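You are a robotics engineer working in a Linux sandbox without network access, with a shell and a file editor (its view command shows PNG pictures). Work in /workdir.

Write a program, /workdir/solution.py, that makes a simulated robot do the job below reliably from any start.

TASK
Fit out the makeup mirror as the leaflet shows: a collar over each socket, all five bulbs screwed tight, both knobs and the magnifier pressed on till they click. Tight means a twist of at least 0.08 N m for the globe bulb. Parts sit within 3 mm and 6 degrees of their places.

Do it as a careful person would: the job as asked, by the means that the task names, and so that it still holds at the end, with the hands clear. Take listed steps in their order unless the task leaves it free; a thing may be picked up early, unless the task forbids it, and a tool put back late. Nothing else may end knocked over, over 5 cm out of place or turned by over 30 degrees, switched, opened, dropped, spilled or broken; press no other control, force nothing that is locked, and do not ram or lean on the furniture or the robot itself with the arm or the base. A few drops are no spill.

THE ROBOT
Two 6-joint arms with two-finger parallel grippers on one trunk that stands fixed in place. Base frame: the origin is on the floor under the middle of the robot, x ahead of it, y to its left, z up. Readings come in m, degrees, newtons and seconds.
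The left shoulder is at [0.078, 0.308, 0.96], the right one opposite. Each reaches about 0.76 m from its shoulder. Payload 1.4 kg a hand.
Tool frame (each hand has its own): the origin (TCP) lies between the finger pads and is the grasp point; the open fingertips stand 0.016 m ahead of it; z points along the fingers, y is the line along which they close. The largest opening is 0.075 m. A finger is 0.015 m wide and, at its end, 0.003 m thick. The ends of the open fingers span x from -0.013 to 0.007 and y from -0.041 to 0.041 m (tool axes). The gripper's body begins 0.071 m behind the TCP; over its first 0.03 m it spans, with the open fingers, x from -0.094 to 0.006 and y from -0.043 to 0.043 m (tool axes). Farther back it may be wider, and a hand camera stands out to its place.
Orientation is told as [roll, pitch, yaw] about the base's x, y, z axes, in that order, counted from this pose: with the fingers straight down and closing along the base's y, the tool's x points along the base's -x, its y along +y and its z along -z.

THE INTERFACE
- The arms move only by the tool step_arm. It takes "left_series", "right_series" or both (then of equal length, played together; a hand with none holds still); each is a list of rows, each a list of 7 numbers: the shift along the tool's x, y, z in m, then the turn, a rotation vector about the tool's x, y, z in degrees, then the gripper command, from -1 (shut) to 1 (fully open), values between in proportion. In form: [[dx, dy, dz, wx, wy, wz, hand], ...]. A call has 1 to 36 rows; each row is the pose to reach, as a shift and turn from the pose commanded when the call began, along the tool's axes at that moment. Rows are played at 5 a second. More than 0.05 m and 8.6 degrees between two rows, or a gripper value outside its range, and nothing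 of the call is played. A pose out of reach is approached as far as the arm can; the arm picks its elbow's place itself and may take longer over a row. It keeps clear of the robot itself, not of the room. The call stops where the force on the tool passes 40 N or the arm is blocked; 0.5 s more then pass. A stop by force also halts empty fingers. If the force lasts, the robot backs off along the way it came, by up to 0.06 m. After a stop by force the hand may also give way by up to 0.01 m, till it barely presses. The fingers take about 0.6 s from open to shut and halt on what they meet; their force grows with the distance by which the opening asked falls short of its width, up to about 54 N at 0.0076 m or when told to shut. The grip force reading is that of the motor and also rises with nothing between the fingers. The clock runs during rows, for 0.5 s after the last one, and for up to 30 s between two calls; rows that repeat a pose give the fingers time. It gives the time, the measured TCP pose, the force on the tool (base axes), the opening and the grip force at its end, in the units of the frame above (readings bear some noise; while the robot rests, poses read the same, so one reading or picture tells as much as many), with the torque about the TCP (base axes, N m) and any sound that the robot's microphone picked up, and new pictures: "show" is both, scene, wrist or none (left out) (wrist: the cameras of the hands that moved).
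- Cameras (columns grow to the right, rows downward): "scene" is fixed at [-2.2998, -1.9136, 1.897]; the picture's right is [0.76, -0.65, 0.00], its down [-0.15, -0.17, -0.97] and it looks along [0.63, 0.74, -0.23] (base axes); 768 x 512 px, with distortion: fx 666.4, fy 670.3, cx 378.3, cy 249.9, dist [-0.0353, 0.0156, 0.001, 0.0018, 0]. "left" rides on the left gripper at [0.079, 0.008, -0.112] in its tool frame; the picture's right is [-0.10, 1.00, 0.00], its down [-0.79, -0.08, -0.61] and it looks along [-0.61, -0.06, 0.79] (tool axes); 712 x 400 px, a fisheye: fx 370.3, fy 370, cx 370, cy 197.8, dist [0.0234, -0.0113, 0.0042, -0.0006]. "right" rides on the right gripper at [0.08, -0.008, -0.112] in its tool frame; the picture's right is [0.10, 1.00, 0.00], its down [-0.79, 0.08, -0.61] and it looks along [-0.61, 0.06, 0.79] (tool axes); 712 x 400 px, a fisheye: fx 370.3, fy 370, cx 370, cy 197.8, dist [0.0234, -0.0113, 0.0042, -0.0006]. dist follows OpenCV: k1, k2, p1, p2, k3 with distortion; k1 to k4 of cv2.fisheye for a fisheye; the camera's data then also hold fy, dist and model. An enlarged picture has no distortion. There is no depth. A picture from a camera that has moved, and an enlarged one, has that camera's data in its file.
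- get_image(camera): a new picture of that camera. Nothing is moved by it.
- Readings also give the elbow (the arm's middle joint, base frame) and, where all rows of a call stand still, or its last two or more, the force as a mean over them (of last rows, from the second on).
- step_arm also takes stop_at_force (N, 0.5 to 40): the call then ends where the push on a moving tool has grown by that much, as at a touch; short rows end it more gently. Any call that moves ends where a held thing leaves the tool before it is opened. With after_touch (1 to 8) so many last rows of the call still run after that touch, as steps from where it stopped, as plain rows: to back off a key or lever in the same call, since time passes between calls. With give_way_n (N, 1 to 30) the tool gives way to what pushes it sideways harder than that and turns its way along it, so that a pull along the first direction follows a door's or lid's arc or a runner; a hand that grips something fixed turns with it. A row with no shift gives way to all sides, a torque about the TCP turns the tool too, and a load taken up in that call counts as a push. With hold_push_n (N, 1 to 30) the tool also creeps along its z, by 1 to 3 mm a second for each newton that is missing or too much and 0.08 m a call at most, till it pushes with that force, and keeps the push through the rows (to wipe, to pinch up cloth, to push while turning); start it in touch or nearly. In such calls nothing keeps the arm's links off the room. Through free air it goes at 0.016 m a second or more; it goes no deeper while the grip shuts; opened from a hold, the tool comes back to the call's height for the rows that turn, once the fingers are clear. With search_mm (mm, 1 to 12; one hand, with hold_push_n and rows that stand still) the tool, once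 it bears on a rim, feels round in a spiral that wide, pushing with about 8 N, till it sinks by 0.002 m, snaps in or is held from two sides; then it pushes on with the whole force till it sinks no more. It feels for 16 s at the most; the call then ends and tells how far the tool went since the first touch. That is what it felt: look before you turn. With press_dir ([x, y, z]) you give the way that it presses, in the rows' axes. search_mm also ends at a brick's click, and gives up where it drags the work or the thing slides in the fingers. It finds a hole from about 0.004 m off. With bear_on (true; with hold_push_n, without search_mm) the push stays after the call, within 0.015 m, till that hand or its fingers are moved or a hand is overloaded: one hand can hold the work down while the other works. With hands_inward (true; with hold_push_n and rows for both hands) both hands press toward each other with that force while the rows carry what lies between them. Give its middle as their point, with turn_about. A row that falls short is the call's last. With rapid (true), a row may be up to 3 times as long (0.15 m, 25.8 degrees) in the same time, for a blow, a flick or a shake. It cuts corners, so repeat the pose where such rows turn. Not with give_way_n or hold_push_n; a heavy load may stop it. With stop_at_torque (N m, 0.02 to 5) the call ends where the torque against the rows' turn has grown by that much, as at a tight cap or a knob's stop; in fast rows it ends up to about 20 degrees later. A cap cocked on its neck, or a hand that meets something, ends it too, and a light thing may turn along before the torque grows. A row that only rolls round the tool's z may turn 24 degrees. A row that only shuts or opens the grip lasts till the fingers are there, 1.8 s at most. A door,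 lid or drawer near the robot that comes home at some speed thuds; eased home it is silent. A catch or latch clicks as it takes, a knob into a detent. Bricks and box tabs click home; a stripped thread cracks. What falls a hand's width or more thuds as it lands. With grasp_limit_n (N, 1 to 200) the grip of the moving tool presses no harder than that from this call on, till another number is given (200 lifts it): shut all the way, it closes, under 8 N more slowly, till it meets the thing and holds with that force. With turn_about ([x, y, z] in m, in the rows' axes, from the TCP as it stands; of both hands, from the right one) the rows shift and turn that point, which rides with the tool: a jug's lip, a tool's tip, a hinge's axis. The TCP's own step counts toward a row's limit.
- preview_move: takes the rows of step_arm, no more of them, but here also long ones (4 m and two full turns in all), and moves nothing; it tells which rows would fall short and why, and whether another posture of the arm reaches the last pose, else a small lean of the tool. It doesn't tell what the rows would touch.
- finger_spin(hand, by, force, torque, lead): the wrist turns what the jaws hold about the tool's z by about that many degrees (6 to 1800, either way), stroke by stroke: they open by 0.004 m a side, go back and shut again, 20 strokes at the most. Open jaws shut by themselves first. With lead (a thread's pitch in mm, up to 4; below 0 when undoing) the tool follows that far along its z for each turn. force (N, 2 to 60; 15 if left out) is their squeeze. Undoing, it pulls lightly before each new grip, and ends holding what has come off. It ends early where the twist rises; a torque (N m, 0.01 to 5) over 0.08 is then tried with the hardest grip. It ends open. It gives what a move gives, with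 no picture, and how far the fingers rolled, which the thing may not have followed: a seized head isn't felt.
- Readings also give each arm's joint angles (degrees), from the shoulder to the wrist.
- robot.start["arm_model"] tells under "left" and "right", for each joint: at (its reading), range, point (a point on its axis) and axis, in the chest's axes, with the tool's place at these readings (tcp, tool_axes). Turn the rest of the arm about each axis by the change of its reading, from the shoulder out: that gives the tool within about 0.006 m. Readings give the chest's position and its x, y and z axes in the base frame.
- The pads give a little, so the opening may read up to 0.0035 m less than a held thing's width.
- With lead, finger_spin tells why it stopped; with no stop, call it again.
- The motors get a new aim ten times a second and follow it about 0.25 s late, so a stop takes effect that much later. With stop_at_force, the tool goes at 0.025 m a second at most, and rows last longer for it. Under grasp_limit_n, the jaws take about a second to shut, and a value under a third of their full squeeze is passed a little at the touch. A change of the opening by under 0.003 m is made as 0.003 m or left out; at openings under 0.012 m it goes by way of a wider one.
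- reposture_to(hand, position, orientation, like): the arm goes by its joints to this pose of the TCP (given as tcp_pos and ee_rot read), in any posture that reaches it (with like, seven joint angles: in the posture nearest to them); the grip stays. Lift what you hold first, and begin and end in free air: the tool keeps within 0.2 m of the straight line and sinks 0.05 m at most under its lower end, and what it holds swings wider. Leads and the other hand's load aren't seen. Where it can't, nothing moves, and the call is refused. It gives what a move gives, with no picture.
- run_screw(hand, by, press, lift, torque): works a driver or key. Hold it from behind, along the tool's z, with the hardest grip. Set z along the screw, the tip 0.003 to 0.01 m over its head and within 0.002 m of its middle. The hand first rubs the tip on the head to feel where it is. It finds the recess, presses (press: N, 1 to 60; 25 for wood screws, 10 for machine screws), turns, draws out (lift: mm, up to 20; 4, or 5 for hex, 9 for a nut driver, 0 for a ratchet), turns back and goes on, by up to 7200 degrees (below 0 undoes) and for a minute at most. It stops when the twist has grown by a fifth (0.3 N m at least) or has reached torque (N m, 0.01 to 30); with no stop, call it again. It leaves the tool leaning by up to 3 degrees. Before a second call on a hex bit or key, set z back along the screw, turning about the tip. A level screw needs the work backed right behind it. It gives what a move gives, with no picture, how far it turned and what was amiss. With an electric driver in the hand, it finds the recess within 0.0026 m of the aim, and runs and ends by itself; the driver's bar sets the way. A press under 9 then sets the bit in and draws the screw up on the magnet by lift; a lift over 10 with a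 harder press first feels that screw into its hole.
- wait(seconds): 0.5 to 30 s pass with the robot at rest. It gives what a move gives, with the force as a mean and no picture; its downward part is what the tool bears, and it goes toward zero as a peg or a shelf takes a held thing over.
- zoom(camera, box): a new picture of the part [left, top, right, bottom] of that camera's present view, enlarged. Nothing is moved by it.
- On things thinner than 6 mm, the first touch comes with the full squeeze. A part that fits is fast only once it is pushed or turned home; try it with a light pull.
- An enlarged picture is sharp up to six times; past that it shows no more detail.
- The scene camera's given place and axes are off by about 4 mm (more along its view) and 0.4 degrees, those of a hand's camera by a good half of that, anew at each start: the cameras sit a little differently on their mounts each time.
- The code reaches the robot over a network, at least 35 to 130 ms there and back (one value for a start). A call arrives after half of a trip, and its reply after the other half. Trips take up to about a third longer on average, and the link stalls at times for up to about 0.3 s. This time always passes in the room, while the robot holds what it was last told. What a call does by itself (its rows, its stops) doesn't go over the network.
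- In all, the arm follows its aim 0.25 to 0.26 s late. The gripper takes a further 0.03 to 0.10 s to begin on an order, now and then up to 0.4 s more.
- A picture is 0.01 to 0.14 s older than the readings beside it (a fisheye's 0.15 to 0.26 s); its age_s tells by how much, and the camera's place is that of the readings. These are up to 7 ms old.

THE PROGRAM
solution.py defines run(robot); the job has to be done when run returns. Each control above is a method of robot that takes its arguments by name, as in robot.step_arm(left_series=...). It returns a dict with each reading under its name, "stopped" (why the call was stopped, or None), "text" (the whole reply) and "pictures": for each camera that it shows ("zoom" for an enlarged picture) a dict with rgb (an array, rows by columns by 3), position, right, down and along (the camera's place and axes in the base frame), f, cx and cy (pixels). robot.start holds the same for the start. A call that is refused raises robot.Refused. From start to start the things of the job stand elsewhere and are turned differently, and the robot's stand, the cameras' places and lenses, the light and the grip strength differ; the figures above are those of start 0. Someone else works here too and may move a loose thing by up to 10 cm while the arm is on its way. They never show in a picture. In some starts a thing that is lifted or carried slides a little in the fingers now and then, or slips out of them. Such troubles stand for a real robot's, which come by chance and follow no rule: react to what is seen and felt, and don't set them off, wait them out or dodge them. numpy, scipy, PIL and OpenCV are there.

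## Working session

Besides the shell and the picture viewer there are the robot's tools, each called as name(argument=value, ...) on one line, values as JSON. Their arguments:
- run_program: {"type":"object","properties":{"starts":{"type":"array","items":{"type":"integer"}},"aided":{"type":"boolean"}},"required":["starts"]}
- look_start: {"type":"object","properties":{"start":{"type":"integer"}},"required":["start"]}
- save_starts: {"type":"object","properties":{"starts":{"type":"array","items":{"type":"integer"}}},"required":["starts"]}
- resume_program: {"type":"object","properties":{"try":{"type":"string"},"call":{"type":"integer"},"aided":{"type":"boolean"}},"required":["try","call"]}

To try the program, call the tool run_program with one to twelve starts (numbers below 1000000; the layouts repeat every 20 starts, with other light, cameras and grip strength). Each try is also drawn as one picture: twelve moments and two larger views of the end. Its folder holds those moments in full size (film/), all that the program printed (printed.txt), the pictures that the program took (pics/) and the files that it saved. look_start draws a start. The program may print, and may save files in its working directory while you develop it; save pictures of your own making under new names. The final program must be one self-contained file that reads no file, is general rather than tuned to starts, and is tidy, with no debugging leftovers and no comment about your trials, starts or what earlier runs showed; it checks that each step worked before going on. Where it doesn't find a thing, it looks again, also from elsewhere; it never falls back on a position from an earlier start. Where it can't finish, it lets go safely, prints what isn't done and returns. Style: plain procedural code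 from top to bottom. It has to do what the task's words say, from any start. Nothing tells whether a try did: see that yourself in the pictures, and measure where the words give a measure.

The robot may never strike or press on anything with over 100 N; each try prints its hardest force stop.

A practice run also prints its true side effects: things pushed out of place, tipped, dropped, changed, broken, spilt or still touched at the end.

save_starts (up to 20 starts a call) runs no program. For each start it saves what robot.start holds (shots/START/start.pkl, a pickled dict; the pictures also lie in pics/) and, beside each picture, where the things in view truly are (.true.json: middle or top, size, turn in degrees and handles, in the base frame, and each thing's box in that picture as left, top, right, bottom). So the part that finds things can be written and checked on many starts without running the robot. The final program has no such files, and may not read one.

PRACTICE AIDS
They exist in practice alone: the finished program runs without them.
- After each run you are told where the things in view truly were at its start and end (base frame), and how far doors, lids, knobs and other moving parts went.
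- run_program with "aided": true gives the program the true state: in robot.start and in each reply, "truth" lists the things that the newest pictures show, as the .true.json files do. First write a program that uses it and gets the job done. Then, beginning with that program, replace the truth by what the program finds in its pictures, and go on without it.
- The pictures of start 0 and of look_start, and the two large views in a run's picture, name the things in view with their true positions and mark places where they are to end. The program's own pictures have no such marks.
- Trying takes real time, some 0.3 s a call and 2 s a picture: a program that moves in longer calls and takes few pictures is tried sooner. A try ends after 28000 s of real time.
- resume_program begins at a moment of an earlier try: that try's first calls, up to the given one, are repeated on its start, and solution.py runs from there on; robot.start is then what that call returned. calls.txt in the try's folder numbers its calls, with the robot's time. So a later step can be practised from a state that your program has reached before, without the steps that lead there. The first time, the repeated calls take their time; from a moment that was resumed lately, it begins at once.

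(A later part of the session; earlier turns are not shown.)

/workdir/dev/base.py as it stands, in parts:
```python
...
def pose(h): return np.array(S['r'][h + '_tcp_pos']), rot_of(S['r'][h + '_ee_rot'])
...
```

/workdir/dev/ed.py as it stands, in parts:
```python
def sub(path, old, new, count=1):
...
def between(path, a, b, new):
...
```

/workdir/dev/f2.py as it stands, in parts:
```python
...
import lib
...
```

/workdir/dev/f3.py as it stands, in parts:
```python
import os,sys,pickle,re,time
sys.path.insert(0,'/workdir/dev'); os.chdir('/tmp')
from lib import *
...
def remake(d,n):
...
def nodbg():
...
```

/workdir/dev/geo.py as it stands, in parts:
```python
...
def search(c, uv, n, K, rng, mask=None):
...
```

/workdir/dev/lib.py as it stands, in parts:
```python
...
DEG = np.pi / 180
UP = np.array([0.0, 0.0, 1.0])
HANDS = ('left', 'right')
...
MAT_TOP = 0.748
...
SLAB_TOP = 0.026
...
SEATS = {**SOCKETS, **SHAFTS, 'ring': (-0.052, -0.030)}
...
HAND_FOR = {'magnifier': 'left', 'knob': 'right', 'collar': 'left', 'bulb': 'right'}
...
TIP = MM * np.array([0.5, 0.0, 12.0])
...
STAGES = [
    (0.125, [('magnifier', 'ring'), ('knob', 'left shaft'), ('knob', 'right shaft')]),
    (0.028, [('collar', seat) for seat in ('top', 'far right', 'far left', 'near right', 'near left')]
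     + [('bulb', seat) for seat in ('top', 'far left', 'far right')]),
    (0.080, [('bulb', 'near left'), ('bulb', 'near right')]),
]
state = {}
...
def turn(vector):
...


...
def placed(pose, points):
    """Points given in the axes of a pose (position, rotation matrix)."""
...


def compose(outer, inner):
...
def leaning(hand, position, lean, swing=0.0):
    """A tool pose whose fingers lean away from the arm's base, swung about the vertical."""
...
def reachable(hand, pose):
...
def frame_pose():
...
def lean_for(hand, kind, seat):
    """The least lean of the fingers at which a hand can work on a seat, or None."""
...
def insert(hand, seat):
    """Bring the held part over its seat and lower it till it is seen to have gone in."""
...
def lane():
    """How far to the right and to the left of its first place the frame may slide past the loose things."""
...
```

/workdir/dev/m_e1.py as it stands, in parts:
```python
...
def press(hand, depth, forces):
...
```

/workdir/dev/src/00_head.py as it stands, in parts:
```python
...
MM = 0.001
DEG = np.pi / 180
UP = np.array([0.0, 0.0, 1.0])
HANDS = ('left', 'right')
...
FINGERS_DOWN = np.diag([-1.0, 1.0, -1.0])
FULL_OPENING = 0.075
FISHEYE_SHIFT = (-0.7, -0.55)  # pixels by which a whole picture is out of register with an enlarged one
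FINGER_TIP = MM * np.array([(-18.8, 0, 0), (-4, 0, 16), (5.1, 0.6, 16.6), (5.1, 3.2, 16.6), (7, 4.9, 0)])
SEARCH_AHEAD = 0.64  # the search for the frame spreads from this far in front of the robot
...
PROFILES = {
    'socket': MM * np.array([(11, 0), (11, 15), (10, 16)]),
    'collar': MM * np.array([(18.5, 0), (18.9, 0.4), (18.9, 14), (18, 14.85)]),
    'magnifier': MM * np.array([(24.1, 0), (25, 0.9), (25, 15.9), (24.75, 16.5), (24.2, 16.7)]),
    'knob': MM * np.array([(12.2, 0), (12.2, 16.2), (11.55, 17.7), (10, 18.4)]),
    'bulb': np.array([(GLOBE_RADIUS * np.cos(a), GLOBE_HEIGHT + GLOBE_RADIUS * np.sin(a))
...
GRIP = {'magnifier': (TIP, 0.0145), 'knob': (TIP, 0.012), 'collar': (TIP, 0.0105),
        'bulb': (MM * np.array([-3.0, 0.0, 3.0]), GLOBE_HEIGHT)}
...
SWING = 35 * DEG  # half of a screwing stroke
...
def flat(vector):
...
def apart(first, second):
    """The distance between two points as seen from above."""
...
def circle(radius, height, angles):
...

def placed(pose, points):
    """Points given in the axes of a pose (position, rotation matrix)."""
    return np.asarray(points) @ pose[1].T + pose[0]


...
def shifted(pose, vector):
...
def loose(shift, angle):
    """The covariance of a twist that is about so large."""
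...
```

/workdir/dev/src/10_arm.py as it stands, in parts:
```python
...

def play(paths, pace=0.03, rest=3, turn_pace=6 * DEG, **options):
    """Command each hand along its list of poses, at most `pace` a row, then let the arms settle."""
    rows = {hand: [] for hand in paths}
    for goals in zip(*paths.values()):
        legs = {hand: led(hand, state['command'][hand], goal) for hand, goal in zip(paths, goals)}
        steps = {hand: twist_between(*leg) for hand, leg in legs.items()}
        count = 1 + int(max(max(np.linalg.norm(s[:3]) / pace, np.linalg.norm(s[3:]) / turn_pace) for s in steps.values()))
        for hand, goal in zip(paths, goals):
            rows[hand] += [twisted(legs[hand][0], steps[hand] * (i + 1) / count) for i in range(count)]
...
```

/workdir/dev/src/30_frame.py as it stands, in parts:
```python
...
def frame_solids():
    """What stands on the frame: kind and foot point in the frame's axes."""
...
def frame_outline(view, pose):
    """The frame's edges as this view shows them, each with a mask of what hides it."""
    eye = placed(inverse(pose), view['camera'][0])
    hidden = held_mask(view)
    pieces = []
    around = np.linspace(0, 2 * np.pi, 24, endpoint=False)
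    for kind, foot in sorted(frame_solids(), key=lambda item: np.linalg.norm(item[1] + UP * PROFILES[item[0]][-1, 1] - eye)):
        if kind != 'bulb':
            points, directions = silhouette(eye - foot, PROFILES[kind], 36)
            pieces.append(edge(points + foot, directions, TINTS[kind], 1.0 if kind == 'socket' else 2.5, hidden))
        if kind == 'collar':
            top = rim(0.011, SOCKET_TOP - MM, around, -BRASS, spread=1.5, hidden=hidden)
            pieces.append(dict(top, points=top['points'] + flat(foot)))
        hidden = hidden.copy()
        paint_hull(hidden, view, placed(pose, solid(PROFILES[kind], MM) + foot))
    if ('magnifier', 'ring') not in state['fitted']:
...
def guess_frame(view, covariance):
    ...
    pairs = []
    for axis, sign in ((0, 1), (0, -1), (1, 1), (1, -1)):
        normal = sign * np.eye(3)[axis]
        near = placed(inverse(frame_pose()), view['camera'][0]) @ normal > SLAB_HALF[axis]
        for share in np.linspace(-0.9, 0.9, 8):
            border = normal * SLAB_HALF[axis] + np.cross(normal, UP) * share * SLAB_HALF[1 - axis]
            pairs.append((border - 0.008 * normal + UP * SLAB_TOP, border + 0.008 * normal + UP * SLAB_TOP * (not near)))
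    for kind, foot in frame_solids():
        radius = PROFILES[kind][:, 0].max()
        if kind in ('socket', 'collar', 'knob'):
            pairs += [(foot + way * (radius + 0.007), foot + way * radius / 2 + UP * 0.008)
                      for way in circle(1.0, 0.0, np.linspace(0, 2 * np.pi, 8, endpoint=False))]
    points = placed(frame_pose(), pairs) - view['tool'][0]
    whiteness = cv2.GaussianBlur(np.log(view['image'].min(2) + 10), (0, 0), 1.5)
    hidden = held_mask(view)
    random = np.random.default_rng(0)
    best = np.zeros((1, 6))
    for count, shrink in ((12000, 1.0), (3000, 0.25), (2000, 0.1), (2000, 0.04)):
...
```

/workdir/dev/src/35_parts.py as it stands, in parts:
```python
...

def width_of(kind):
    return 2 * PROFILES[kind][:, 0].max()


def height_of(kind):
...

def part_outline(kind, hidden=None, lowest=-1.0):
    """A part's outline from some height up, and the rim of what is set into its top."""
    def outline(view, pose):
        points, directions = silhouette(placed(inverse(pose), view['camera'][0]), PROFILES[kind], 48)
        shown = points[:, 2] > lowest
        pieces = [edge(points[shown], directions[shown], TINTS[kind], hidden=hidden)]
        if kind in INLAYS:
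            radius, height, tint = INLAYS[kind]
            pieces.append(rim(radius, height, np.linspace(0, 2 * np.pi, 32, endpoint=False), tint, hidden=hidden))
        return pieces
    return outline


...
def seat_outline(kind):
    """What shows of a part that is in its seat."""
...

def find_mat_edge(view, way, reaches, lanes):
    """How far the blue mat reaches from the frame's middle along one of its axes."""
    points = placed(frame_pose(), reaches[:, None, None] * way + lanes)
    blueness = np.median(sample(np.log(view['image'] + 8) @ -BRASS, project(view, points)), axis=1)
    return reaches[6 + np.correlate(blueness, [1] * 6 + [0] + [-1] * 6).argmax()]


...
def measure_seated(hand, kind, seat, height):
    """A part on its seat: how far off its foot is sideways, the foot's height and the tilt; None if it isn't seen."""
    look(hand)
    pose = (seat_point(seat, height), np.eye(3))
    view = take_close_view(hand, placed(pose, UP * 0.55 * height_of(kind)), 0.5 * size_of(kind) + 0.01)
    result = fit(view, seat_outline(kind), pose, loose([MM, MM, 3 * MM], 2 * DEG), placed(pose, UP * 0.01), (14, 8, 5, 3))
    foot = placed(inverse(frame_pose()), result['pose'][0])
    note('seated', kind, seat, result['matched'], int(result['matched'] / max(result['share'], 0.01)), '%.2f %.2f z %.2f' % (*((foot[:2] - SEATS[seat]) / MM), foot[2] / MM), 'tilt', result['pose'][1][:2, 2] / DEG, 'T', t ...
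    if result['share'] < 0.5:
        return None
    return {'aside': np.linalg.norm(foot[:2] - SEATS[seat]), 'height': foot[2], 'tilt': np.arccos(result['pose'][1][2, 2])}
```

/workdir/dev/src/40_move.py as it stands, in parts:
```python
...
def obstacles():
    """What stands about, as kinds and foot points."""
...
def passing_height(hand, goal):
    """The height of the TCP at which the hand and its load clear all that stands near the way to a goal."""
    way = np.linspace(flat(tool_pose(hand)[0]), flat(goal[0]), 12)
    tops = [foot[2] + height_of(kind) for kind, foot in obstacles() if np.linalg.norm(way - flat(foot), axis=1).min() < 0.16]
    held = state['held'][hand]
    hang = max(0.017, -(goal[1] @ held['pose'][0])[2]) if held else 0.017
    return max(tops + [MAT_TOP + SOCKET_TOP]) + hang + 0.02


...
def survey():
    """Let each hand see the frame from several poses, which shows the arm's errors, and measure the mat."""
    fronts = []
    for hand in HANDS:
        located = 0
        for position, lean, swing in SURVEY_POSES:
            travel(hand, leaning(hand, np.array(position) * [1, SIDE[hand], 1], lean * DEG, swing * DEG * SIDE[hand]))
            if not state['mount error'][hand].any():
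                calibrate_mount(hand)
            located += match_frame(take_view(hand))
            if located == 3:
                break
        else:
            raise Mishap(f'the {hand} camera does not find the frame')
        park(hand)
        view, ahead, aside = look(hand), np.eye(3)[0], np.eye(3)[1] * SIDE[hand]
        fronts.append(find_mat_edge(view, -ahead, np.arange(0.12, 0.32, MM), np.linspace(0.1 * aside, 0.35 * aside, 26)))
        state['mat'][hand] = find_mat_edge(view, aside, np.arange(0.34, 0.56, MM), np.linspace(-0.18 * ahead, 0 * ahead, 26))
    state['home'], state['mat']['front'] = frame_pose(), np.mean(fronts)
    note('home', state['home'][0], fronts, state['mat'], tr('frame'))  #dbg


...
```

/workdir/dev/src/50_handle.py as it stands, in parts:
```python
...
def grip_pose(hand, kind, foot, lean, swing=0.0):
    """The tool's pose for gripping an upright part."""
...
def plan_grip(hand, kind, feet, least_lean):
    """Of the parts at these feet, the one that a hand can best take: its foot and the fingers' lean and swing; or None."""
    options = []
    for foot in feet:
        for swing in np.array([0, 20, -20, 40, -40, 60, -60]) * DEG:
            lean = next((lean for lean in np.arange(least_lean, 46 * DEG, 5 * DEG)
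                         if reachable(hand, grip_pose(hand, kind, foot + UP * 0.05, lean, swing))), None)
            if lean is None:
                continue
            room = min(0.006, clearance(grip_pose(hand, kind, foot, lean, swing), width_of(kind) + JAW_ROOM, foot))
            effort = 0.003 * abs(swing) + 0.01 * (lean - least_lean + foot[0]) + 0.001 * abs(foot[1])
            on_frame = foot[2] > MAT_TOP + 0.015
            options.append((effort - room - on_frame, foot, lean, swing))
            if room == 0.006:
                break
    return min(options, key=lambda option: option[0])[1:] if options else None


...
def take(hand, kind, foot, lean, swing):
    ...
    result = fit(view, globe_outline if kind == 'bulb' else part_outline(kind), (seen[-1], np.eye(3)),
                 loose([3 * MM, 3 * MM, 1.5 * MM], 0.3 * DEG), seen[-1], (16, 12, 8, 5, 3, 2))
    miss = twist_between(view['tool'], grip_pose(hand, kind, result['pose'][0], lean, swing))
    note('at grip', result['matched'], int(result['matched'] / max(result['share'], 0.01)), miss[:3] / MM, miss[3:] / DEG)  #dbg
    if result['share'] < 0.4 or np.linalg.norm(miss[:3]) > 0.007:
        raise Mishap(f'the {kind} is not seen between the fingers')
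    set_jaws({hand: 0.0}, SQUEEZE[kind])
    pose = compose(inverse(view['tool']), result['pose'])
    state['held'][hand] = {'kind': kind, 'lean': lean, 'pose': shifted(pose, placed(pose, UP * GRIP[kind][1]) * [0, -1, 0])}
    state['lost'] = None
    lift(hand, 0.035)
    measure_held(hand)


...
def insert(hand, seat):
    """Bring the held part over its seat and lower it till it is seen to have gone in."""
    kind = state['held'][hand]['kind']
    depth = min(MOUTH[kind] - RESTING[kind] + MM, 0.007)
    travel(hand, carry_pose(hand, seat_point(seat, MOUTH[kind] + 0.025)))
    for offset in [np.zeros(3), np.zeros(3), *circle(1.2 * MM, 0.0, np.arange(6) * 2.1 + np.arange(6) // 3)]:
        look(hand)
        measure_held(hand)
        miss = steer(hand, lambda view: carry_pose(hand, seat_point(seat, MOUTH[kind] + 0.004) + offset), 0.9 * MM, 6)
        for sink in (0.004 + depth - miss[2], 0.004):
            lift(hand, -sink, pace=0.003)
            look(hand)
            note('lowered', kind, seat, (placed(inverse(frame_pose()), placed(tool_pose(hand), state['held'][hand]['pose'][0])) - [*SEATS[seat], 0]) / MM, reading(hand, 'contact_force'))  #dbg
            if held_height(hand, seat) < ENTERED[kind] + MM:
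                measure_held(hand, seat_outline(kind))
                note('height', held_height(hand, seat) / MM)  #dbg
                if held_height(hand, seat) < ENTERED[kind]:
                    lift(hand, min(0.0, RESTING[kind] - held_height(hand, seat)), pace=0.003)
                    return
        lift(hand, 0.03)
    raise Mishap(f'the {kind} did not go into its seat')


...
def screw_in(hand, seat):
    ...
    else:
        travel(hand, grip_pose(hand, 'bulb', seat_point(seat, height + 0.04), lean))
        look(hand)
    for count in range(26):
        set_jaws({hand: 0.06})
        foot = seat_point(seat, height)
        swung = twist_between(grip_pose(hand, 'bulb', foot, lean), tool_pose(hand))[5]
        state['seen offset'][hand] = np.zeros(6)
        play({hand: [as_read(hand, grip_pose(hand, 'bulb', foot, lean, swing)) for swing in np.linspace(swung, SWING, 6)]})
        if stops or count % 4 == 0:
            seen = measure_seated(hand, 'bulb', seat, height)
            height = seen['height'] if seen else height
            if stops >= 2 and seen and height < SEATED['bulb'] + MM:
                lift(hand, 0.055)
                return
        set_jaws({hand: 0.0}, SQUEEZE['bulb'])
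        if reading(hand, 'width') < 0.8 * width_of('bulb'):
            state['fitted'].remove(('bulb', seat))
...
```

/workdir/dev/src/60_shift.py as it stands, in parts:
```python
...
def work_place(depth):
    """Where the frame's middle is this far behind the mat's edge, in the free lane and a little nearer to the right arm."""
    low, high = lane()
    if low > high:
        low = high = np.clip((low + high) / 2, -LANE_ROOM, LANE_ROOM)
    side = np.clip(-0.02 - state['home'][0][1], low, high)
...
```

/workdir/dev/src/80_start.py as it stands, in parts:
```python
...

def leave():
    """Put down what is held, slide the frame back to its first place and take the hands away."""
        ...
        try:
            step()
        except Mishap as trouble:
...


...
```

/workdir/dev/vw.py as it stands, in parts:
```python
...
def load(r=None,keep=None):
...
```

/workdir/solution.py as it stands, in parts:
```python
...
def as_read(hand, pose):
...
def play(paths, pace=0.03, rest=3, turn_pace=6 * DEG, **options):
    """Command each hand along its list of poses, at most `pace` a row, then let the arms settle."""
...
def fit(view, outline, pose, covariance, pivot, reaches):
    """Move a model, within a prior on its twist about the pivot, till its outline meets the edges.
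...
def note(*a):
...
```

```bash
cd /workdir; cat > dev/t19.py <<'EOF'
import sys; sys.path.insert(0,'/workdir/dev')
from f3 import *
nodbg(); lib.note=lambda *a: None
run=sys.argv[1]
d=load(run,[18]); remake(d,18)
print('home',state['home'][0],'lane',lane(), 'mean errors', state['mean'][12:15], state['mean'][27:30])
h0=state['home']
def rel(home):
    out=[]
    state['mean'][30:]=[home[0][0],home[0][1],np.arctan2(home[1][1,0],home[1][0,0])]
    ls=[]
    for hand in HANDS:
        point=[*SEATS['near '+hand],SLAB_TOP+0.0105]
        def goal(lean):
            position,axes=leaning(hand,placed(frame_pose(),point)+UP*0.03,lean); return position-axes@TIP,axes
        ls.append(next((int(round(l/DEG)) for l in np.arange(32,51,3)*DEG if reachable(hand,goal(l))),None))
    out.append(f'draw{ls}')
    for depth,stage in STAGES:
        side=np.clip(-0.02-home[0][1],-0.02,0.01)
        p=compose(home,(np.array([depth-0.199,side,0]),np.eye(3)))
        state['mean'][30:32]=p[0][:2]
        for kind,seat in stage:
            l=lean_for(HAND_FOR[kind],kind,seat); o=lean_for(HANDS[1-HANDS.index(HAND_FOR[kind])],kind,seat)
            out.append(kind[0]+('%d'%round(l/DEG) if l else '--' if not o else 'o%d'%round(o/DEG)))
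    return ' '.join(out)
for dx in (0,0.01,0.02,0.03,0.04,0.05):
    for dy,yaw in ((0,0),(-0.03,-3),(0.03,3)):
        print(dx,dy,rel((np.array([0.645+dx,-0.011+dy,MAT_TOP]),turn(UP*yaw*DEG))))
EOF
python3 dev/t19.py 029_start300
```

```text
home [ 0.6455 -0.0114  0.748 ] lane (np.float64(-0.026788979398752723), np.float64(0.027944937821979494)) mean errors [0.0002 0.0009 0.0027] [-0.0005 -0.0001  0.0026]
0 0 draw[32, 32] m28 k20 k20 c37 c37 c30 c30 c30 b40 b37 b30 b30 b30
0 -0.03 draw[32, 32] m28 k20 k20 c37 c37 c30 c30 c30 b37 b40 b30 b30 b30
0 0.03 draw[32, 32] m25 k20 k20 c35 c37 c30 c30 c30 b42 b40 b30 b30 b30
0.01 0 draw[32, 32] m30 k20 k20 c40 c40 c30 c30 c30 b42 b40 b30 b30 b30
0.01 -0.03 draw[32, 32] m30 k20 k20 c40 c40 c30 c30 c30 b40 b40 b30 b30 b30
0.01 0.03 draw[32, 32] m28 k20 k20 c37 c40 c30 c30 c30 b45 b42 b30 b30 b30
0.02 0 draw[32, 32] m30 k20 k20 c40 c42 c30 c30 c30 b45 b42 b30 b30 b30
0.02 -0.03 draw[32, 32] m30 k20 k20 c42 c42 c30 c30 c30 b42 b42 b30 b30 b30
0.02 0.03 draw[32, 32] m30 k20 k20 c40 c40 c30 c30 c30 b-- b45 b30 b32 b30
0.03 0 draw[32, 32] m32 k20 k20 c42 c42 c30 c30 c30 b-- b45 b30 b32 b30
0.03 -0.03 draw[35, 32] m32 k20 k20 c45 c42 c30 c30 c30 b45 b45 b30 b32 b30
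0.03 0.03 draw[32, 32] m32 k20 k20 c42 c42 c30 c30 c30 b-- bo30 b30 b32 b30
0.04 0 draw[32, 32] m35 k20 k20 c45 c45 c30 c30 c30 b-- bo30 b30 b35 b30
0.04 -0.03 draw[38, 32] m35 k20 k20 co40 c45 c30 c30 c30 b-- bo30 b30 b35 b30
0.04 0.03 draw[32, 35] m32 k20 k20 c42 c45 c30 c30 c30 b-- bo30 b30 b35 b30
0.05 0 draw[35, 35] m38 k20 k20 co42 co30 c30 c30 c30 b-- bo30 b30 b37 b30
0.05 -0.03 draw[38, 32] m38 k20 k20 co42 co30 c30 c30 c30 b-- bo30 b30 b37 b30
0.05 0.03 draw[32, 38] m35 k20 k20 c45 co30 c30 c30 c30 b-- bo30 b30 b37 b30
```

```bash
cd /workdir; cat dev/m_leaf.py; ls runs/032_start312/pics | grep png | head -20 | tr '\n' ' '; python3 - <<'EOF'
import cv2,glob,numpy as np
fs=sorted(glob.glob('/workdir/runs/032_start312/pics/*left.png'))[:9]
ims=[cv2.resize(cv2.imread(f),(474,266)) for f in fs]
cv2.imwrite('/workdir/pics/m.png',np.vstack([np.hstack(ims[i:i+3]) for i in range(0,9,3)]))
print(fs)
EOF
```

```text
def run(robot):
    begin(robot)
    from PIL import Image
    play({'left': [as_read('left', leaning('left', [0.45, 0.2, 1.05], 30 * DEG)), as_read('left', leaning('left', [0.62, 0.06, 1.02], 60 * DEG, 20 * DEG))]})
    v = take_view('left'); Image.fromarray(v['picture']['rgb']).rotate(180).save('w.png')
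    v = take_close_view('left', np.array([0.86, -0.01, 0.85]), 0.16); Image.fromarray(v['picture']['rgb']).rotate(180).save('z.png')
000_left.png 000_right.png 000_scene.png 002_left.png 003_zoom.png 004_left.png 007_left.png 009_left.png 012_left.png 015_right.png 016_zoom.png 017_right.png 019_right.png 022_right.png 024_right.png 027_left.png 029_left.png 033_right.png 036_right.png 040_left.png ['/workdir/runs/032_start312/pics/000_left.png', '/workdir/runs/032_start312/pics/002_left.png', '/workdir/runs/032_start312/pics/004_left.png', '/workdir/runs/032_start312/pics/007_left.png', '/workdir/runs/032_start312/pics/009_left.png', '/workdir/runs/032_start312/pics/012_left.png', '/workdir/runs/032_start312/pics/027_left.png', '/workdir/runs/032_start312/pics/029_left.png', '/workdir/runs/032_start312/pics/040_left.png']
```

View /workdir/pics/m.png

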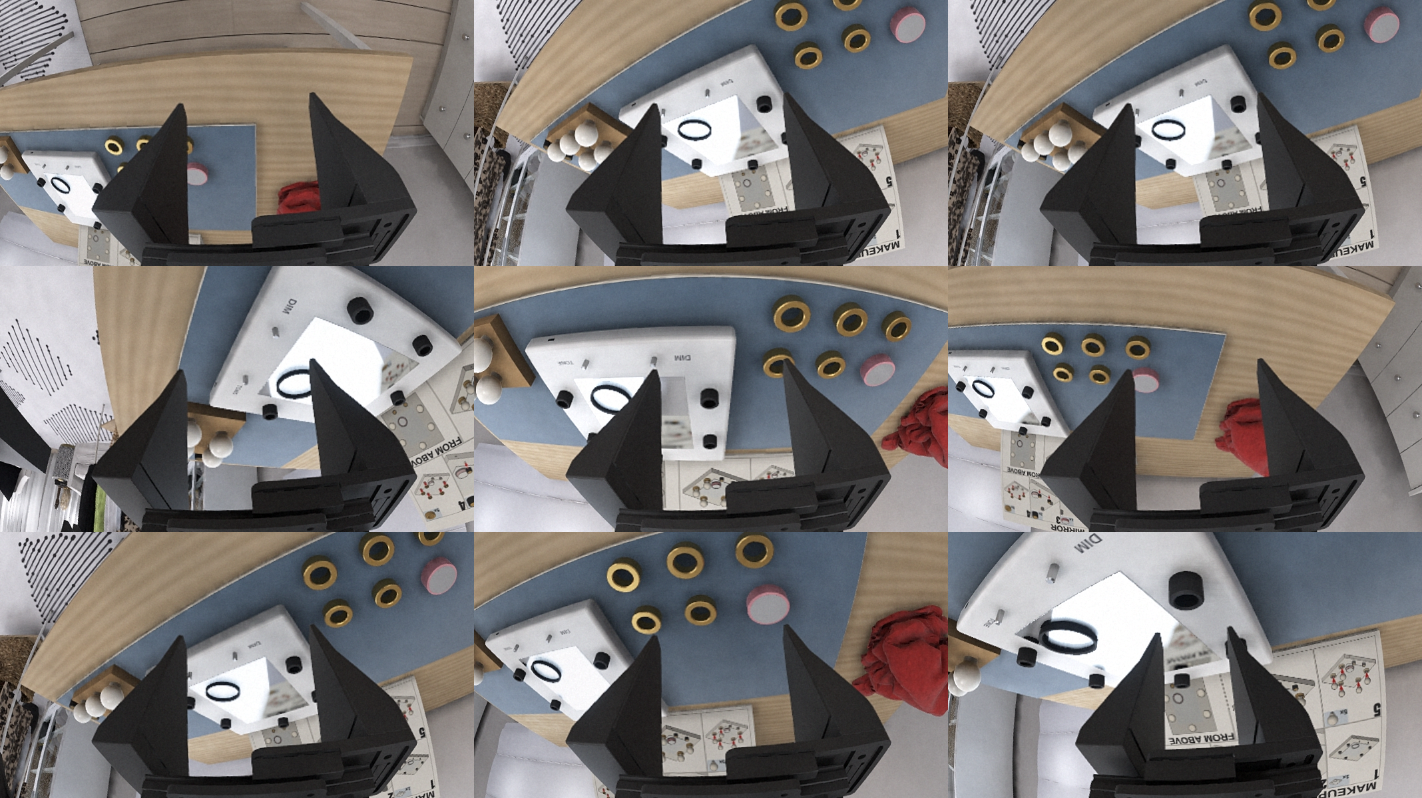

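```bash
cd /workdir; ls shots/3 shots/3/pics; python3 - <<'EOF'
import cv2,glob,numpy as np,json,pickle
ims=[]
for s in range(20):
    st=pickle.load(open(f'/workdir/shots/{s}/start.pkl','rb')); p=st['pictures']['scene']
    R=np.array([p['right'],p['down'],p['along']]); c=np.array(p['position'])
    q=R@(np.array([0.86,-0.01,0.87])-c); u=p['cx']+p['f']*q[0]/q[2]; v=p['cy']+p['f']*q[1]/q[2]
    h=p['f']*0.30/q[2]
    M=np.array([[280/(2*h),0,-(u-h)*280/(2*h)],[0,280/(2*h),-(v-h*0.7)*280/(2*h)]])
    im=cv2.warpAffine(p['rgb'][...,::-1],M,(280,196),flags=cv2.INTER_CUBIC); cv2.putText(im,str(s),(3,15),0,0.5,(0,255,255),1); ims.append(im)
cv2.imwrite('/workdir/pics/m.png',np.vstack([np.hstack(ims[i:i+5]) for i in range(0,20,5)]))
EOF
```

```text
shots/3:
pics
start.pkl

shots/3/pics:
000_left.json
000_left.png
000_left.true.json
000_right.json
000_right.png
000_right.true.json
000_scene.json
000_scene.png
000_scene.true.json
```

View /workdir/pics/m.png

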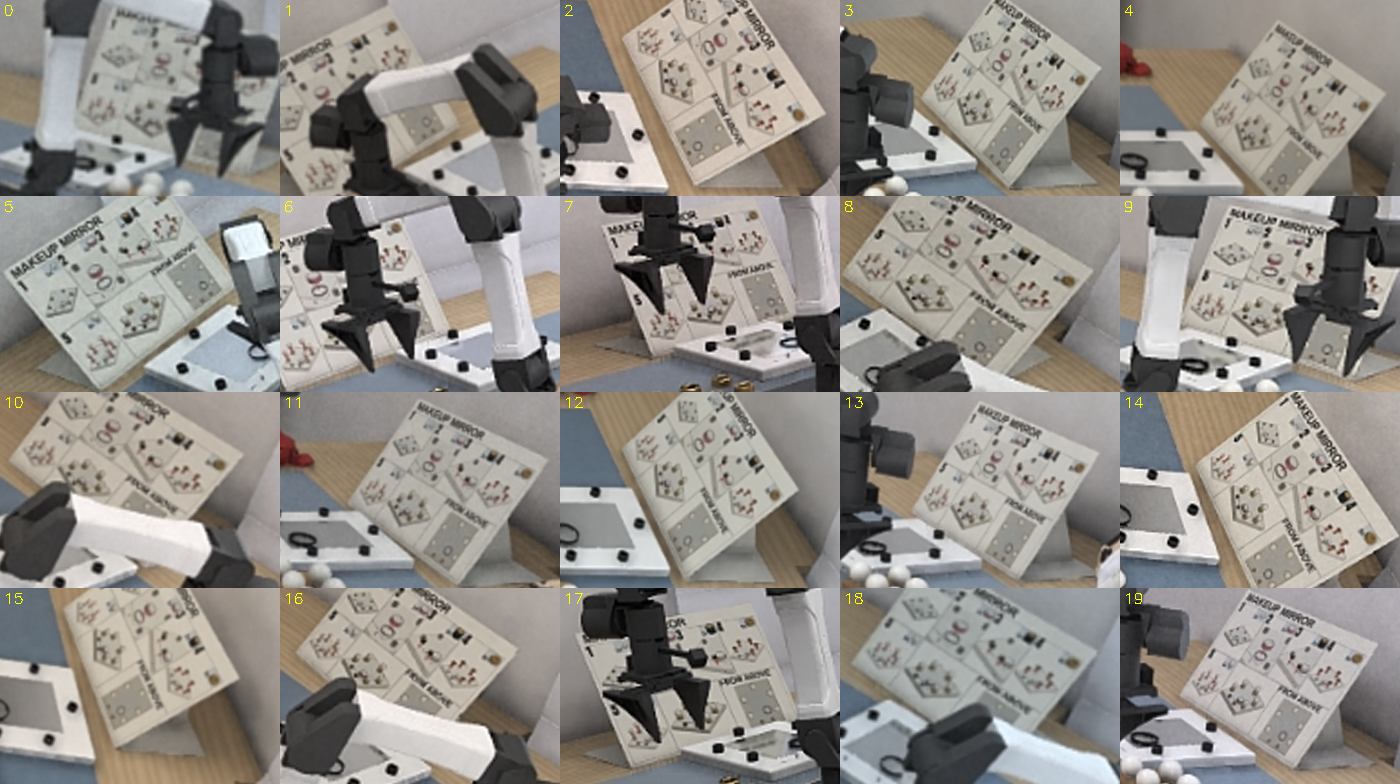

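```bash
cd /workdir; python3 - <<'EOF'
import glob,re,collections
strokes=collections.Counter(); low=collections.Counter(); press=collections.Counter(); miss=collections.Counter(); seated=collections.defaultdict(list)
for d in sorted(glob.glob('runs/02[79]_*')+glob.glob('runs/033_*')):
    T=open(d+'/dbg.txt').read()
    for seg in T.split('====')[1:]:
        kind=seg.split()[0]
        if 'MISHAP' in seg: continue
        if kind=='bulb': strokes[seg.count(' stroke ')]+=1
        low[kind,seg.count(' lowered ')]+=1
        p=re.findall(r' press (\d+) ',seg)
        if kind in('knob','magnifier'): press[kind,int(p[-1]) if p else 0,len(p)>9]+=1
        s=re.findall(r' seated .* z ([\d.]+)',seg)
        if s: seated[kind].append(float(s[-1]))
print('strokes',sorted(strokes.items())); print('lowered',sorted(low.items())); print('press',sorted(press.items()))
for k,v in seated.items(): print(k,min(v),max(v))
EOF
```

```text
strokes [(17, 59), (18, 61)]
lowered [(('bulb', 1), 93), (('bulb', 2), 20), (('bulb', 3), 4), (('bulb', 4), 2), (('bulb', 9), 1), (('collar', 1), 126), (('collar', 2), 16), (('collar', 3), 2), (('knob', 1), 56), (('knob', 2), 2), (('knob', 3), 2), (('magnifier', 1), 18), (('magnifier', 2), 7), (('magnifier', 3), 3), (('magnifier', 6), 2)]
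press [(('knob', 12, False), 21), (('knob', 15, False), 38), (('knob', 18, False), 1), (('magnifier', 15, False), 9), (('magnifier', 18, False), 21)]
magnifier 27.72 28.75
knob 26.18 27.02
collar 25.39 26.08
bulb 27.29 28.68
```

```bash
cd /workdir; python3 - <<'EOF'
import glob,re
for d in sorted(glob.glob('runs/02[79]_*')+glob.glob('runs/033_*')):
    T=open(d+'/dbg.txt').read()
    for seg in T.split('====')[1:]:
        n=seg.count(' lowered ')
        if n>=4:
            print('##',d,seg.split('\n')[0])
            for l in seg.split('\n'):
                if re.search(r' (lowered|height|miss|seated|held) ',l):
                    if ' seated ' in l: print(l[:120]); break
                    if n>=6 or ' miss ' not in l: print(l[:105])
EOF
```

```text
## runs/027_start218   bulb top
 594.5 held bulb 66 77 twist [0.996 1.135 0.983] [1.6 -1.4 3.2] tries 1
 599.4 held bulb 65 78 twist [-0.3683 0.0586 -0.3294] [-0.1746 0.5916 -0.6005] tries 1
 620.2 lowered bulb top [1.5 1.0 39.4] [0.5 0.6 3.6]
 622.0 lowered bulb top [1.6 0.8 39.2] [-0.7 -0.2 3.8]
 624.2 held bulb 67 79 twist [0.095 0.006 -0.009] [0.0462 -0.1394 -0.5075] tries 1
 641.0 lowered bulb top [1.4 -0.6 38.5] [-0.9000 0.6000 0.8000]
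 642.8 lowered bulb top [0.9 -0.1 36.8] [-0.3 0.0 3.8]
 642.8 held bulb 47 59 twist [-0.9013 -0.2908 -0.5159] [-0.163 1.113 -0.487] tries 1
 642.8 height 36.22
 654.5 seated bulb top 56 59 0.25 -0.58 z 36.20 tilt [-0.154 0.201] T []
## runs/027_start223   bulb near left
1319.7 miss [-1.9 -1.5 -2.6] [0.0548 -0.4070 -0.2980]
1322.6 miss [-1.416 0.285 -1.724] [-0.171 0.180 0.223]
1329.3 held bulb 64 74 twist [0.5111 -0.3106 0.0626] [-0.334 -0.208 1.027] tries 1
1335.8 held bulb 67 75 twist [0.210 0.084 -0.191] [-0.0821 -0.0457 0.5709] tries 1
1338.6 miss [1.6 3.3 -0.2] [0.3914 -0.8584 -0.2912]
1341.5 miss [0.1725 -0.4126 0.6246] [0.052 0.199 0.030]
1343.6 lowered bulb near left [0.0 -0.1 41.3] [0.400 -0.400 1.900]
1345.4 lowered bulb near left [0.1 -0.6 40.9] [1.0 0.8 4.8]
1347.5 held bulb 65 75 twist [-0.069 0.083 0.093] [-0.024 0.010 -0.033] tries 1
1350.3 miss [-0.3 3.0 0.1] [0.3384 -0.8168 0.1255]
1353.2 miss [0.469 -0.530 1.261] [0.130 -0.228 -0.159]
1355.3 lowered bulb near left [-0.1 -0.3 40.9] [1.3 0.0 3.3]
1357.0 lowered bulb near left [0.1 -0.4 40.8] [0.9 0.9 5.5]
1359.1 held bulb 67 75 twist [-0.3189 -0.1665 -0.1353] [-0.161 0.199 0.040] tries 1
1361.9 miss [-0.3 2.8 0.3] [0.3317 -0.9631 0.0406]
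1364.9 miss [-1.072 0.240 -0.473] [0.159 -0.207 -0.029]
1367.8 miss [1.137 0.281 -0.701] [0.195 0.163 0.157]
1370.7 miss [0.5752 0.1751 0.5518] [-0.113 -0.120 -0.081]
1372.8 lowered bulb near left [0.7 -0.1 41.3] [1.3 1.3 4.6]
1374.5 lowered bulb near left [0.7 -0.2 40.7] [0.9 2.1 5.5]
1376.6 held bulb 66 75 twist [-0.7161 -0.5954 0.0122] [-0.842 1.072 0.405] tries 1
1379.4 miss [-0.0186 0.9395 -0.3863] [0.4109 -0.7126 -0.2449]
1382.3 miss [-0.817 1.276 1.044] [0.122 -0.274 0.076]
1385.2 miss [1.737 0.560 -0.170] [0.247 -0.157 -0.012]
1388.2 miss [-0.485 -1.071 0.343] [-0.096 -0.077 0.194]
1391.0 miss [1.668 0.651 1.422] [0.246 -0.295 -0.152]
1394.2 miss [-1.044 0.591 0.689] [-0.1996 0.3871 0.1982]
1396.3 lowered bulb near left [1.2 0.7 42.1] [-0.1 0.0 3.8]
1398.1 lowered bulb near left [1.1 0.4 41.9] [0.3 0.7 4.0]
1400.3 held bulb 63 75 twist [-0.004 0.012 -0.037] [-0.2414 0.3311 -0.1221] tries 1
1403.2 miss [1.4 -0.0 3.1] [0.5613 -0.9667 -0.1683]
1406.4 miss [-1.8 2.3 -4.1] [-0.4121 0.2586 0.3236]
1409.4 miss [1.164 -1.357 0.847] [0.267 0.102 -0.082]
1412.4 miss [0.3 1.6 2.1] [0.131 -0.274 -0.215]
1415.6 miss [-0.809 -1.223 -1.242] [-0.0779 0.3083 -0.0190]
1418.5 miss [0.6 -0.5 -2.1] [-0.205 0.063 -0.103]
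1420.8 lowered bulb near left [-0.7 -1.6 37.8] [0.3 0.8 4.1]
1420.8 held bulb 47 58 twist [-0.110 0.220 -0.094] [0.472 0.264 -1.831] tries 1
1420.8 height 37.18
1432.4 seated bulb near left 54 58 0.61 -0.83 z 36.64 tilt [0.3507 -0.2209] T []
## runs/029_start308   bulb near left
1382.7 held bulb 65 75 twist [0.779 -0.118 1.202] [0.0597 -0.2278 0.5237] tries 1
1389.4 held bulb 66 75 twist [0.099 0.163 -0.192] [0.0122 0.0515 0.6781] tries 1
1400.5 lowered bulb near left [2.5 1.9 42.8] [0.1 1.6 3.6]
1402.3 lowered bulb near left [4.9 4.1 42.8] [1.4 1.5 4.6]
1404.5 held bulb 66 75 twist [-0.3176 -0.2056 -0.0161] [-0.3584 0.5057 0.2146] tries 1
1424.4 lowered bulb near left [-0.0 -0.8 39.8] [0.7 -0.5 2.3]
1426.2 lowered bulb near left [-0.7 -0.9 37.3] [-1.2 0.5 4.1]
1426.2 held bulb 49 58 twist [-0.272 -0.078 0.152] [0.0126 0.3392 0.8385] tries 1
1426.2 height 36.94
1437.7 seated bulb near left 55 58 0.34 -0.33 z 36.26 tilt [0.270 -0.128] T []
## runs/029_start311   magnifier ring
  87.9 miss [-1.8 -1.9 -3.4] [0.2375 0.6586 -0.1585]
  90.9 miss [-0.551 1.505 0.202] [0.130 -0.169 -0.172]
  97.2 held magnifier 75 80 twist [0.054 0.179 -0.050] [0.0899 0.3306 -0.2328] tries 1
 102.7 held magnifier 73 80 twist [-0.1502 -0.3190 -0.0256] [-0.141 0.015 1.048] tries 1
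 105.8 miss [-0.1 -2.1 3.4] [-0.3904 -0.4571 -0.0968]
 109.0 miss [-0.6130 0.3955 -0.9367] [0.019 -0.022 0.265]
 111.1 lowered magnifier ring [1.1 -0.9 31.9] [0.8 -0.3 2.8]
 112.8 lowered magnifier ring [0.6 -0.6 31.3] [0.9 0.0 3.3]
 114.9 held magnifier 73 80 twist [0.025 0.149 -0.020] [-0.0545 -0.0899 0.8874] tries 1
 117.8 miss [-0.535 -1.390 1.496] [-0.078 0.044 -0.131]
 121.0 miss [-0.5834 -0.8466 -0.1564] [-0.3302 -0.2996 -0.0643]
 123.9 miss [0.4762 0.5563 0.3431] [0.098 0.184 0.054]
 125.8 lowered magnifier ring [0.5 -1.3 32.2] [1.3 -0.5 3.5]
 127.6 lowered magnifier ring [0.4 -1.3 32.1] [-0.4 1.7 4.9]
 129.7 held magnifier 73 80 twist [-0.062 -0.017 0.041] [-0.064 -0.031 -0.099] tries 1
 132.6 miss [0.0402 -0.8653 -0.6561] [-0.020 0.099 -0.129]
 134.8 lowered magnifier ring [0.5 0.0 30.6] [0.0000 0.7000 0.3000]
 134.8 held magnifier 51 58 twist [0.043 0.181 0.031] [0.062 -0.007 -1.050] tries 1
 134.8 height 30.78
 136.7 lowered magnifier ring [0.6 -0.0 28.6] [0.0 -0.5 3.2]
 136.7 held magnifier 51 58 twist [-0.056 -0.014 -0.047] [0.013 0.020 -0.249] tries 1
 136.7 height 28.74
 141.9 seated magnifier ring 58 59 0.38 0.22 z 28.71 tilt [0.016 0.150] T []
## runs/033_start1   magnifier ring
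 129.1 miss [0.4 0.4 2.1] [0.082 -0.149 -0.218]
 135.1 held magnifier 76 80 twist [0.883 0.329 1.813] [0.180 0.287 -1.103] tries 1
 141.2 held magnifier 74 80 twist [0.080 -0.168 0.078] [-0.127 -0.096 -1.034] tries 1
 144.1 miss [1.3 -3.0 3.8] [-0.4762 -0.1745 0.2304]
 147.2 miss [-1.207 -0.297 -1.941] [0.218 -0.094 -0.194]
 150.1 miss [0.6209 0.2940 0.3139] [-0.048 -0.133 -0.087]
 152.0 lowered magnifier ring [0.3 -1.1 32.1] [0.6 0.9 2.7]
 153.7 lowered magnifier ring [0.3 -1.2 32.1] [-1.0 1.5 3.8]
 155.8 held magnifier 74 80 twist [0.181 -0.275 -0.199] [-0.1779 -0.1353 -0.8619] tries 1
 158.7 miss [-0.5 -2.2 0.9] [-0.4986 0.0588 -0.2425]
 161.6 miss [1.295 -0.145 1.079] [0.1060 -0.3362 -0.0471]
 164.6 miss [-0.583 -1.489 -0.476] [0.021 0.146 0.100]
 167.5 miss [2.6 -0.1 0.6] [-0.1704 -0.3888 0.0512]
 170.4 miss [-1.544 1.184 -0.467] [0.140 0.132 0.121]
 173.3 miss [1.3 0.4 2.2] [0.080 -0.094 0.157]
 175.2 lowered magnifier ring [-0.1 -1.5 32.0] [0.300 0.900 1.000]
 177.0 lowered magnifier ring [0.6 -1.0 31.2] [0.7 0.6 4.1]
 179.1 held magnifier 75 80 twist [-0.040 -0.113 0.062] [-0.0564 -0.0482 -0.3308] tries 1
 182.2 miss [1.4 -1.4 2.2] [-0.4197 0.0359 -0.2301]
 185.3 miss [0.1 1.0 -2.4] [0.3346 -0.0819 0.0772]
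 188.3 miss [-0.2 -0.9 3.6] [-0.3479 -0.4166 0.0444]
 190.0 lowered magnifier ring [1.7 -0.2 32.2] [0.5 0.2 2.8]
 191.8 lowered magnifier ring [0.6 -0.3 28.4] [-0.6 0.5 2.9]
 191.8 held magnifier 50 57 twist [-0.087 0.215 0.171] [-0.4090 -0.4325 -0.9641] tries 1
 191.8 height 28.75
 197.0 seated magnifier ring 57 58 0.52 -0.19 z 28.53 tilt [-0.035 0.147] T ([0.513, -0.044, 0.785], 0, -129.0)
```

```bash
cd /workdir; python3 - <<'EOF'
import glob,re,collections,numpy as np
S=collections.defaultdict(list); Z=collections.defaultdict(list); N=collections.defaultdict(list)
for d in sorted(glob.glob('runs/02[79]_*')):
    T=open(d+'/dbg.txt').read()
    for seg in T.split('====')[1:]:
        key=seg.split('\n')[0].strip()
        L=re.findall(r' lowered [a-z ]+\[([^\]]*)\]',seg)
        if not L: continue
        S[key].append([float(x) for x in L[-1].split()]); N[key].append(len(L))
        s=re.findall(r' seated [a-z ]+\d+ \d+ (\S+) (\S+) z',seg)
        if s: Z[key].append([float(x) for x in s[0]])
for k,v in S.items():
    v=np.array(v); z=np.array(Z[k])
    print('%-20s lowered mean %5.2f %5.2f sd %.2f %.2f | seated mean %5.2f %5.2f sd %.2f %.2f | n %.2f'%(k,*v[:,:2].mean(0),*v[:,:2].std(0),*z.mean(0),*z.std(0),np.mean(N[k])))
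EOF
```

```text
magnifier ring       lowered mean  0.24 -0.22 sd 0.24 0.20 | seated mean  0.20 -0.03 sd 0.17 0.13 | n 1.62
knob left shaft      lowered mean  0.42  0.23 sd 0.18 0.20 | seated mean  0.66  0.48 sd 0.19 0.15 | n 1.21
knob right shaft     lowered mean  0.58  0.19 sd 0.20 0.17 | seated mean  0.84  0.42 sd 0.19 0.16 | n 1.04
collar top           lowered mean  0.47 -0.85 sd 0.23 0.30 | seated mean  0.24 -0.21 sd 0.27 0.19 | n 1.33
collar far right     lowered mean -0.03 -0.35 sd 0.28 0.34 | seated mean  0.18 -0.38 sd 0.23 0.23 | n 1.12
collar far left      lowered mean  0.73 -0.74 sd 0.23 0.28 | seated mean  0.19 -0.08 sd 0.14 0.12 | n 1.00
collar near right    lowered mean  0.47 -0.81 sd 0.29 0.29 | seated mean  0.14 -0.27 sd 0.17 0.23 | n 1.04
collar near left     lowered mean  0.66 -0.43 sd 0.25 0.27 | seated mean  0.19  0.05 sd 0.13 0.14 | n 1.00
bulb top             lowered mean  0.21  0.03 sd 0.33 0.38 | seated mean  0.12 -0.39 sd 0.13 0.27 | n 1.54
bulb far left        lowered mean  0.63  0.01 sd 0.28 0.28 | seated mean  0.30 -0.24 sd 0.19 0.33 | n 1.25
bulb far right       lowered mean  0.42 -0.02 sd 0.35 0.29 | seated mean  0.47  0.16 sd 0.21 0.26 | n 1.08
bulb near left       lowered mean -0.22 -0.88 sd 0.42 0.38 | seated mean  0.42 -0.48 sd 0.10 0.19 | n 1.75
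bulb near right      lowered mean  0.27 -0.24 sd 0.20 0.15 | seated mean  0.20 -0.51 sd 0.10 0.22 | n 1.12
```

```bash
cd /workdir; cat > /tmp/e2.py <<'EOF'
import sys; sys.path.insert(0,'/workdir/dev')
from ed import sub, between
sub('50_handle.py', '''    """Bring the held part over its seat and lower it till it is seen to have gone in."""''',
 '''    """Lower the held part over its seat till it is seen to have gone in; further tries spiral out from the middle."""''')
sub('50_handle.py', "    for offset in [np.zeros(3), np.zeros(3), *circle(1.2 * MM, 0.0, np.arange(6) * 2.1 + np.arange(6) // 3)]:\n",
 "    for count in range(16):\n        offset = turn(UP * GOLDEN_ANGLE * count) @ [0.6 * MM * np.sqrt(count), 0.0, 0.0]\n")
sub('00_head.py', "UP = np.array", "GOLDEN_ANGLE = 137.5 * DEG\nUP = np.array")
between('80_start.py', 'def leave():', 'def run(robot):', '''def try_step(step, *arguments):
    """Carry out a step whose failure must not stop those after it."""
    try:
        step(*arguments)
    except Mishap as trouble:
        note('MISHAP', trouble)  #dbg
        print(f'While leaving: {trouble}.')


def leave():
    """Put down what is held, slide the frame back to its first place and take the hands away."""
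    try_step(recover)
    if state['home']:
        try_step(place_frame, state['home'])
    for hand in HANDS:
        try_step(park, hand)


''')
sub('30_frame.py', "    for kind, foot in sorted(frame_solids(), key=lambda item: np.linalg.norm(item[1] + UP * PROFILES[item[0]][-1, 1] - eye)):\n",
 "    nearest_first = sorted(frame_solids(), key=lambda item: np.linalg.norm(item[1] + UP * height_of(item[0]) - eye))\n    for kind, foot in nearest_first:\n")
sub('30_frame.py', "        radius = PROFILES[kind][:, 0].max()\n", "        radius = width_of(kind) / 2\n")
sub('35_parts.py', "    return {'aside': np.linalg.norm(foot[:2] - SEATS[seat]), 'height': foot[2], 'tilt': np.arccos(result['pose'][1][2, 2])}\n",
 "    return {'aside': apart(foot, SEATS[seat]), 'height': foot[2], 'tilt': np.arccos(result['pose'][1][2, 2])}\n")
sub('40_move.py', "    tops = [foot[2] + height_of(kind) for kind, foot in obstacles() if np.linalg.norm(way - flat(foot), axis=1).min() < 0.16]\n",
 "    tops = [foot[2] + height_of(kind) for kind, foot in obstacles() if min(apart(foot, at) for at in way) < 0.16]\n")
sub('40_move.py', """        fronts.append(find_mat_edge(view, -ahead, np.arange(0.12, 0.32, MM), np.linspace(0.1 * aside, 0.35 * aside, 26)))
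        state['mat'][hand] = find_mat_edge(view, aside, np.arange(0.34, 0.56, MM), np.linspace(-0.18 * ahead, 0 * ahead, 26))
""", """        fronts.append(find_mat_edge(view, -ahead, np.arange(0.12, 0.32, MM), (0.1 * aside, 0.35 * aside)))
        state['mat'][hand] = find_mat_edge(view, aside, np.arange(0.34, 0.56, MM), (-0.18 * ahead, np.zeros(3)))
""")
sub('35_parts.py', '''def find_mat_edge(view, way, reaches, lanes):
    """How far the blue mat reaches from the frame's middle along one of its axes."""
    points = placed(frame_pose(), reaches[:, None, None] * way + lanes)
''', '''def find_mat_edge(view, way, reaches, band):
    """How far the blue mat reaches from the frame's middle along one of its axes, in a band between two offsets."""
    points = placed(frame_pose(), reaches[:, None, None] * way + np.linspace(*band, 26))
''')
sub('50_handle.py', '''    """Of the parts at these feet, the one that a hand can best take: its foot and the fingers' lean and swing; or None."""''',
 '''    """Of the parts at these feet, the one that is best to take: its foot, the fingers' lean and swing; or None."""''')
sub('50_handle.py', """    state['held'][hand] = {'kind': kind, 'lean': lean, 'pose': shifted(pose, placed(pose, UP * GRIP[kind][1]) * [0, -1, 0])}
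""", """    centred = shifted(pose, placed(pose, UP * GRIP[kind][1]) * [0, -1, 0])
    state['held'][hand] = {'kind': kind, 'lean': lean, 'pose': centred}
""")
sub('50_handle.py', """        play({hand: [as_read(hand, grip_pose(hand, 'bulb', foot, lean, swing)) for swing in np.linspace(swung, SWING, 6)]})
""", """        way_back = [grip_pose(hand, 'bulb', foot, lean, swing) for swing in np.linspace(swung, SWING, 6)]
        play({hand: [as_read(hand, pose) for pose in way_back]})
""")
sub('60_shift.py', '''    """Where the frame's middle is this far behind the mat's edge, in the free lane and a little nearer to the right arm."""''',
 '''    """The frame's pose with its middle this far behind the mat's edge, in the free lane, towards the right arm."""''')
EOF
python3 /tmp/e2.py; dev/final.sh; python3 dev/undef.py solution.py; awk 'length>120 {print NR" "length": "$0}' solution.py
```

```text
1443 solution.py
undefined set()
unused {'run', '_'}
288 122:     state['clicks'] += any('heard' in line and ('snap' in line or 'click' in line) for line in reply['text'].splitlines())
305 122:         count = 1 + int(max(max(np.linalg.norm(s[:3]) / pace, np.linalg.norm(s[3:]) / turn_pace) for s in steps.values()))
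567 121:             pairs.append((border - 0.008 * normal + UP * SLAB_TOP, border + 0.008 * normal + UP * SLAB_TOP * (not near)))
716 121:         inside, outside = (feet[:, None] + circle(radius + step, height, angles[:, 0]) for step in (-2.2 * MM, 1.8 * MM))
822 122:     result = fit(view, seat_outline(kind), pose, loose([MM, MM, 3 * MM], 2 * DEG), placed(pose, UP * 0.01), (14, 8, 5, 3))
```

```bash
cd /workdir; cat > /tmp/e3.py <<'EOF'
import sys; sys.path.insert(0,'/workdir/dev')
from ed import sub, between
s=open('/workdir/dev/src/35_parts.py').read()
i=s.index('def width_of'); j=s.index('def part_outline'); block=s[i:j]
between('35_parts.py','def width_of','def part_outline','')
sub('00_head.py','def placed(pose',block+'def placed(pose')
sub('10_arm.py', "    state['clicks'] += any('heard' in line and ('snap' in line or 'click' in line) for line in reply['text'].splitlines())\n",
 "    sounds = [line for line in reply['text'].splitlines() if 'heard' in line]\n    state['clicks'] += any('snap' in sound or 'click' in sound for sound in sounds)\n")
sub('10_arm.py', "        count = 1 + int(max(max(np.linalg.norm(s[:3]) / pace, np.linalg.norm(s[3:]) / turn_pace) for s in steps.values()))\n",
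 "        count = 1 + int(max(max(np.linalg.norm(step[:3]) / pace, np.linalg.norm(step[3:]) / TURN_PACE)\n                            for step in steps.values()))\n")
sub('10_arm.py', "def play(paths, pace=0.03, rest=3, turn_pace=6 * DEG, **options):", "def play(paths, pace=0.03, rest=3, **options):")
sub('00_head.py', "FULL_OPENING = 0.075\n", "FULL_OPENING = 0.075\nTURN_PACE = 6 * DEG  # the largest turn in one row\n")
sub('30_frame.py', "            pairs.append((border - 0.008 * normal + UP * SLAB_TOP, border + 0.008 * normal + UP * SLAB_TOP * (not near)))\n",
 "            beside = border + 0.008 * normal + UP * (0.0 if near else SLAB_TOP)\n            pairs.append((border - 0.008 * normal + UP * SLAB_TOP, beside))\n")
sub('35_parts.py', "        inside, outside = (feet[:, None] + circle(radius + step, height, angles[:, 0]) for step in (-2.2 * MM, 1.8 * MM))\n",
 "        inside, outside = (feet[:, None] + circle(radius + step * MM, height, angles[:, 0]) for step in (-2.2, 1.8))\n")
sub('35_parts.py', "    result = fit(view, seat_outline(kind), pose, loose([MM, MM, 3 * MM], 2 * DEG), placed(pose, UP * 0.01), (14, 8, 5, 3))\n",
 "    result = fit(view, seat_outline(kind), pose, loose([MM, MM, 3 * MM], 2 * DEG), pose[0] + UP * 0.01, (14, 8, 5, 3))\n")
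EOF
python3 /tmp/e3.py; grep -n "turn_pace" dev/src/*; dev/final.sh; python3 dev/undef.py solution.py; awk 'length>120 {print NR" "length": "$0}' solution.py; dev/build.sh m_none.py; rm -rf dev/src_v6; cp -r dev/src dev/src_v6; rm -rf runs/02[0-6]_*/views.pkl runs/02[0-6]_*/pics runs/01*/views.pkl; df -h /workdir | tail -1
```

```text
1447 solution.py
undefined set()
unused {'_', 'run'}
/dev/vda        252G   13G   69G  16% /
```

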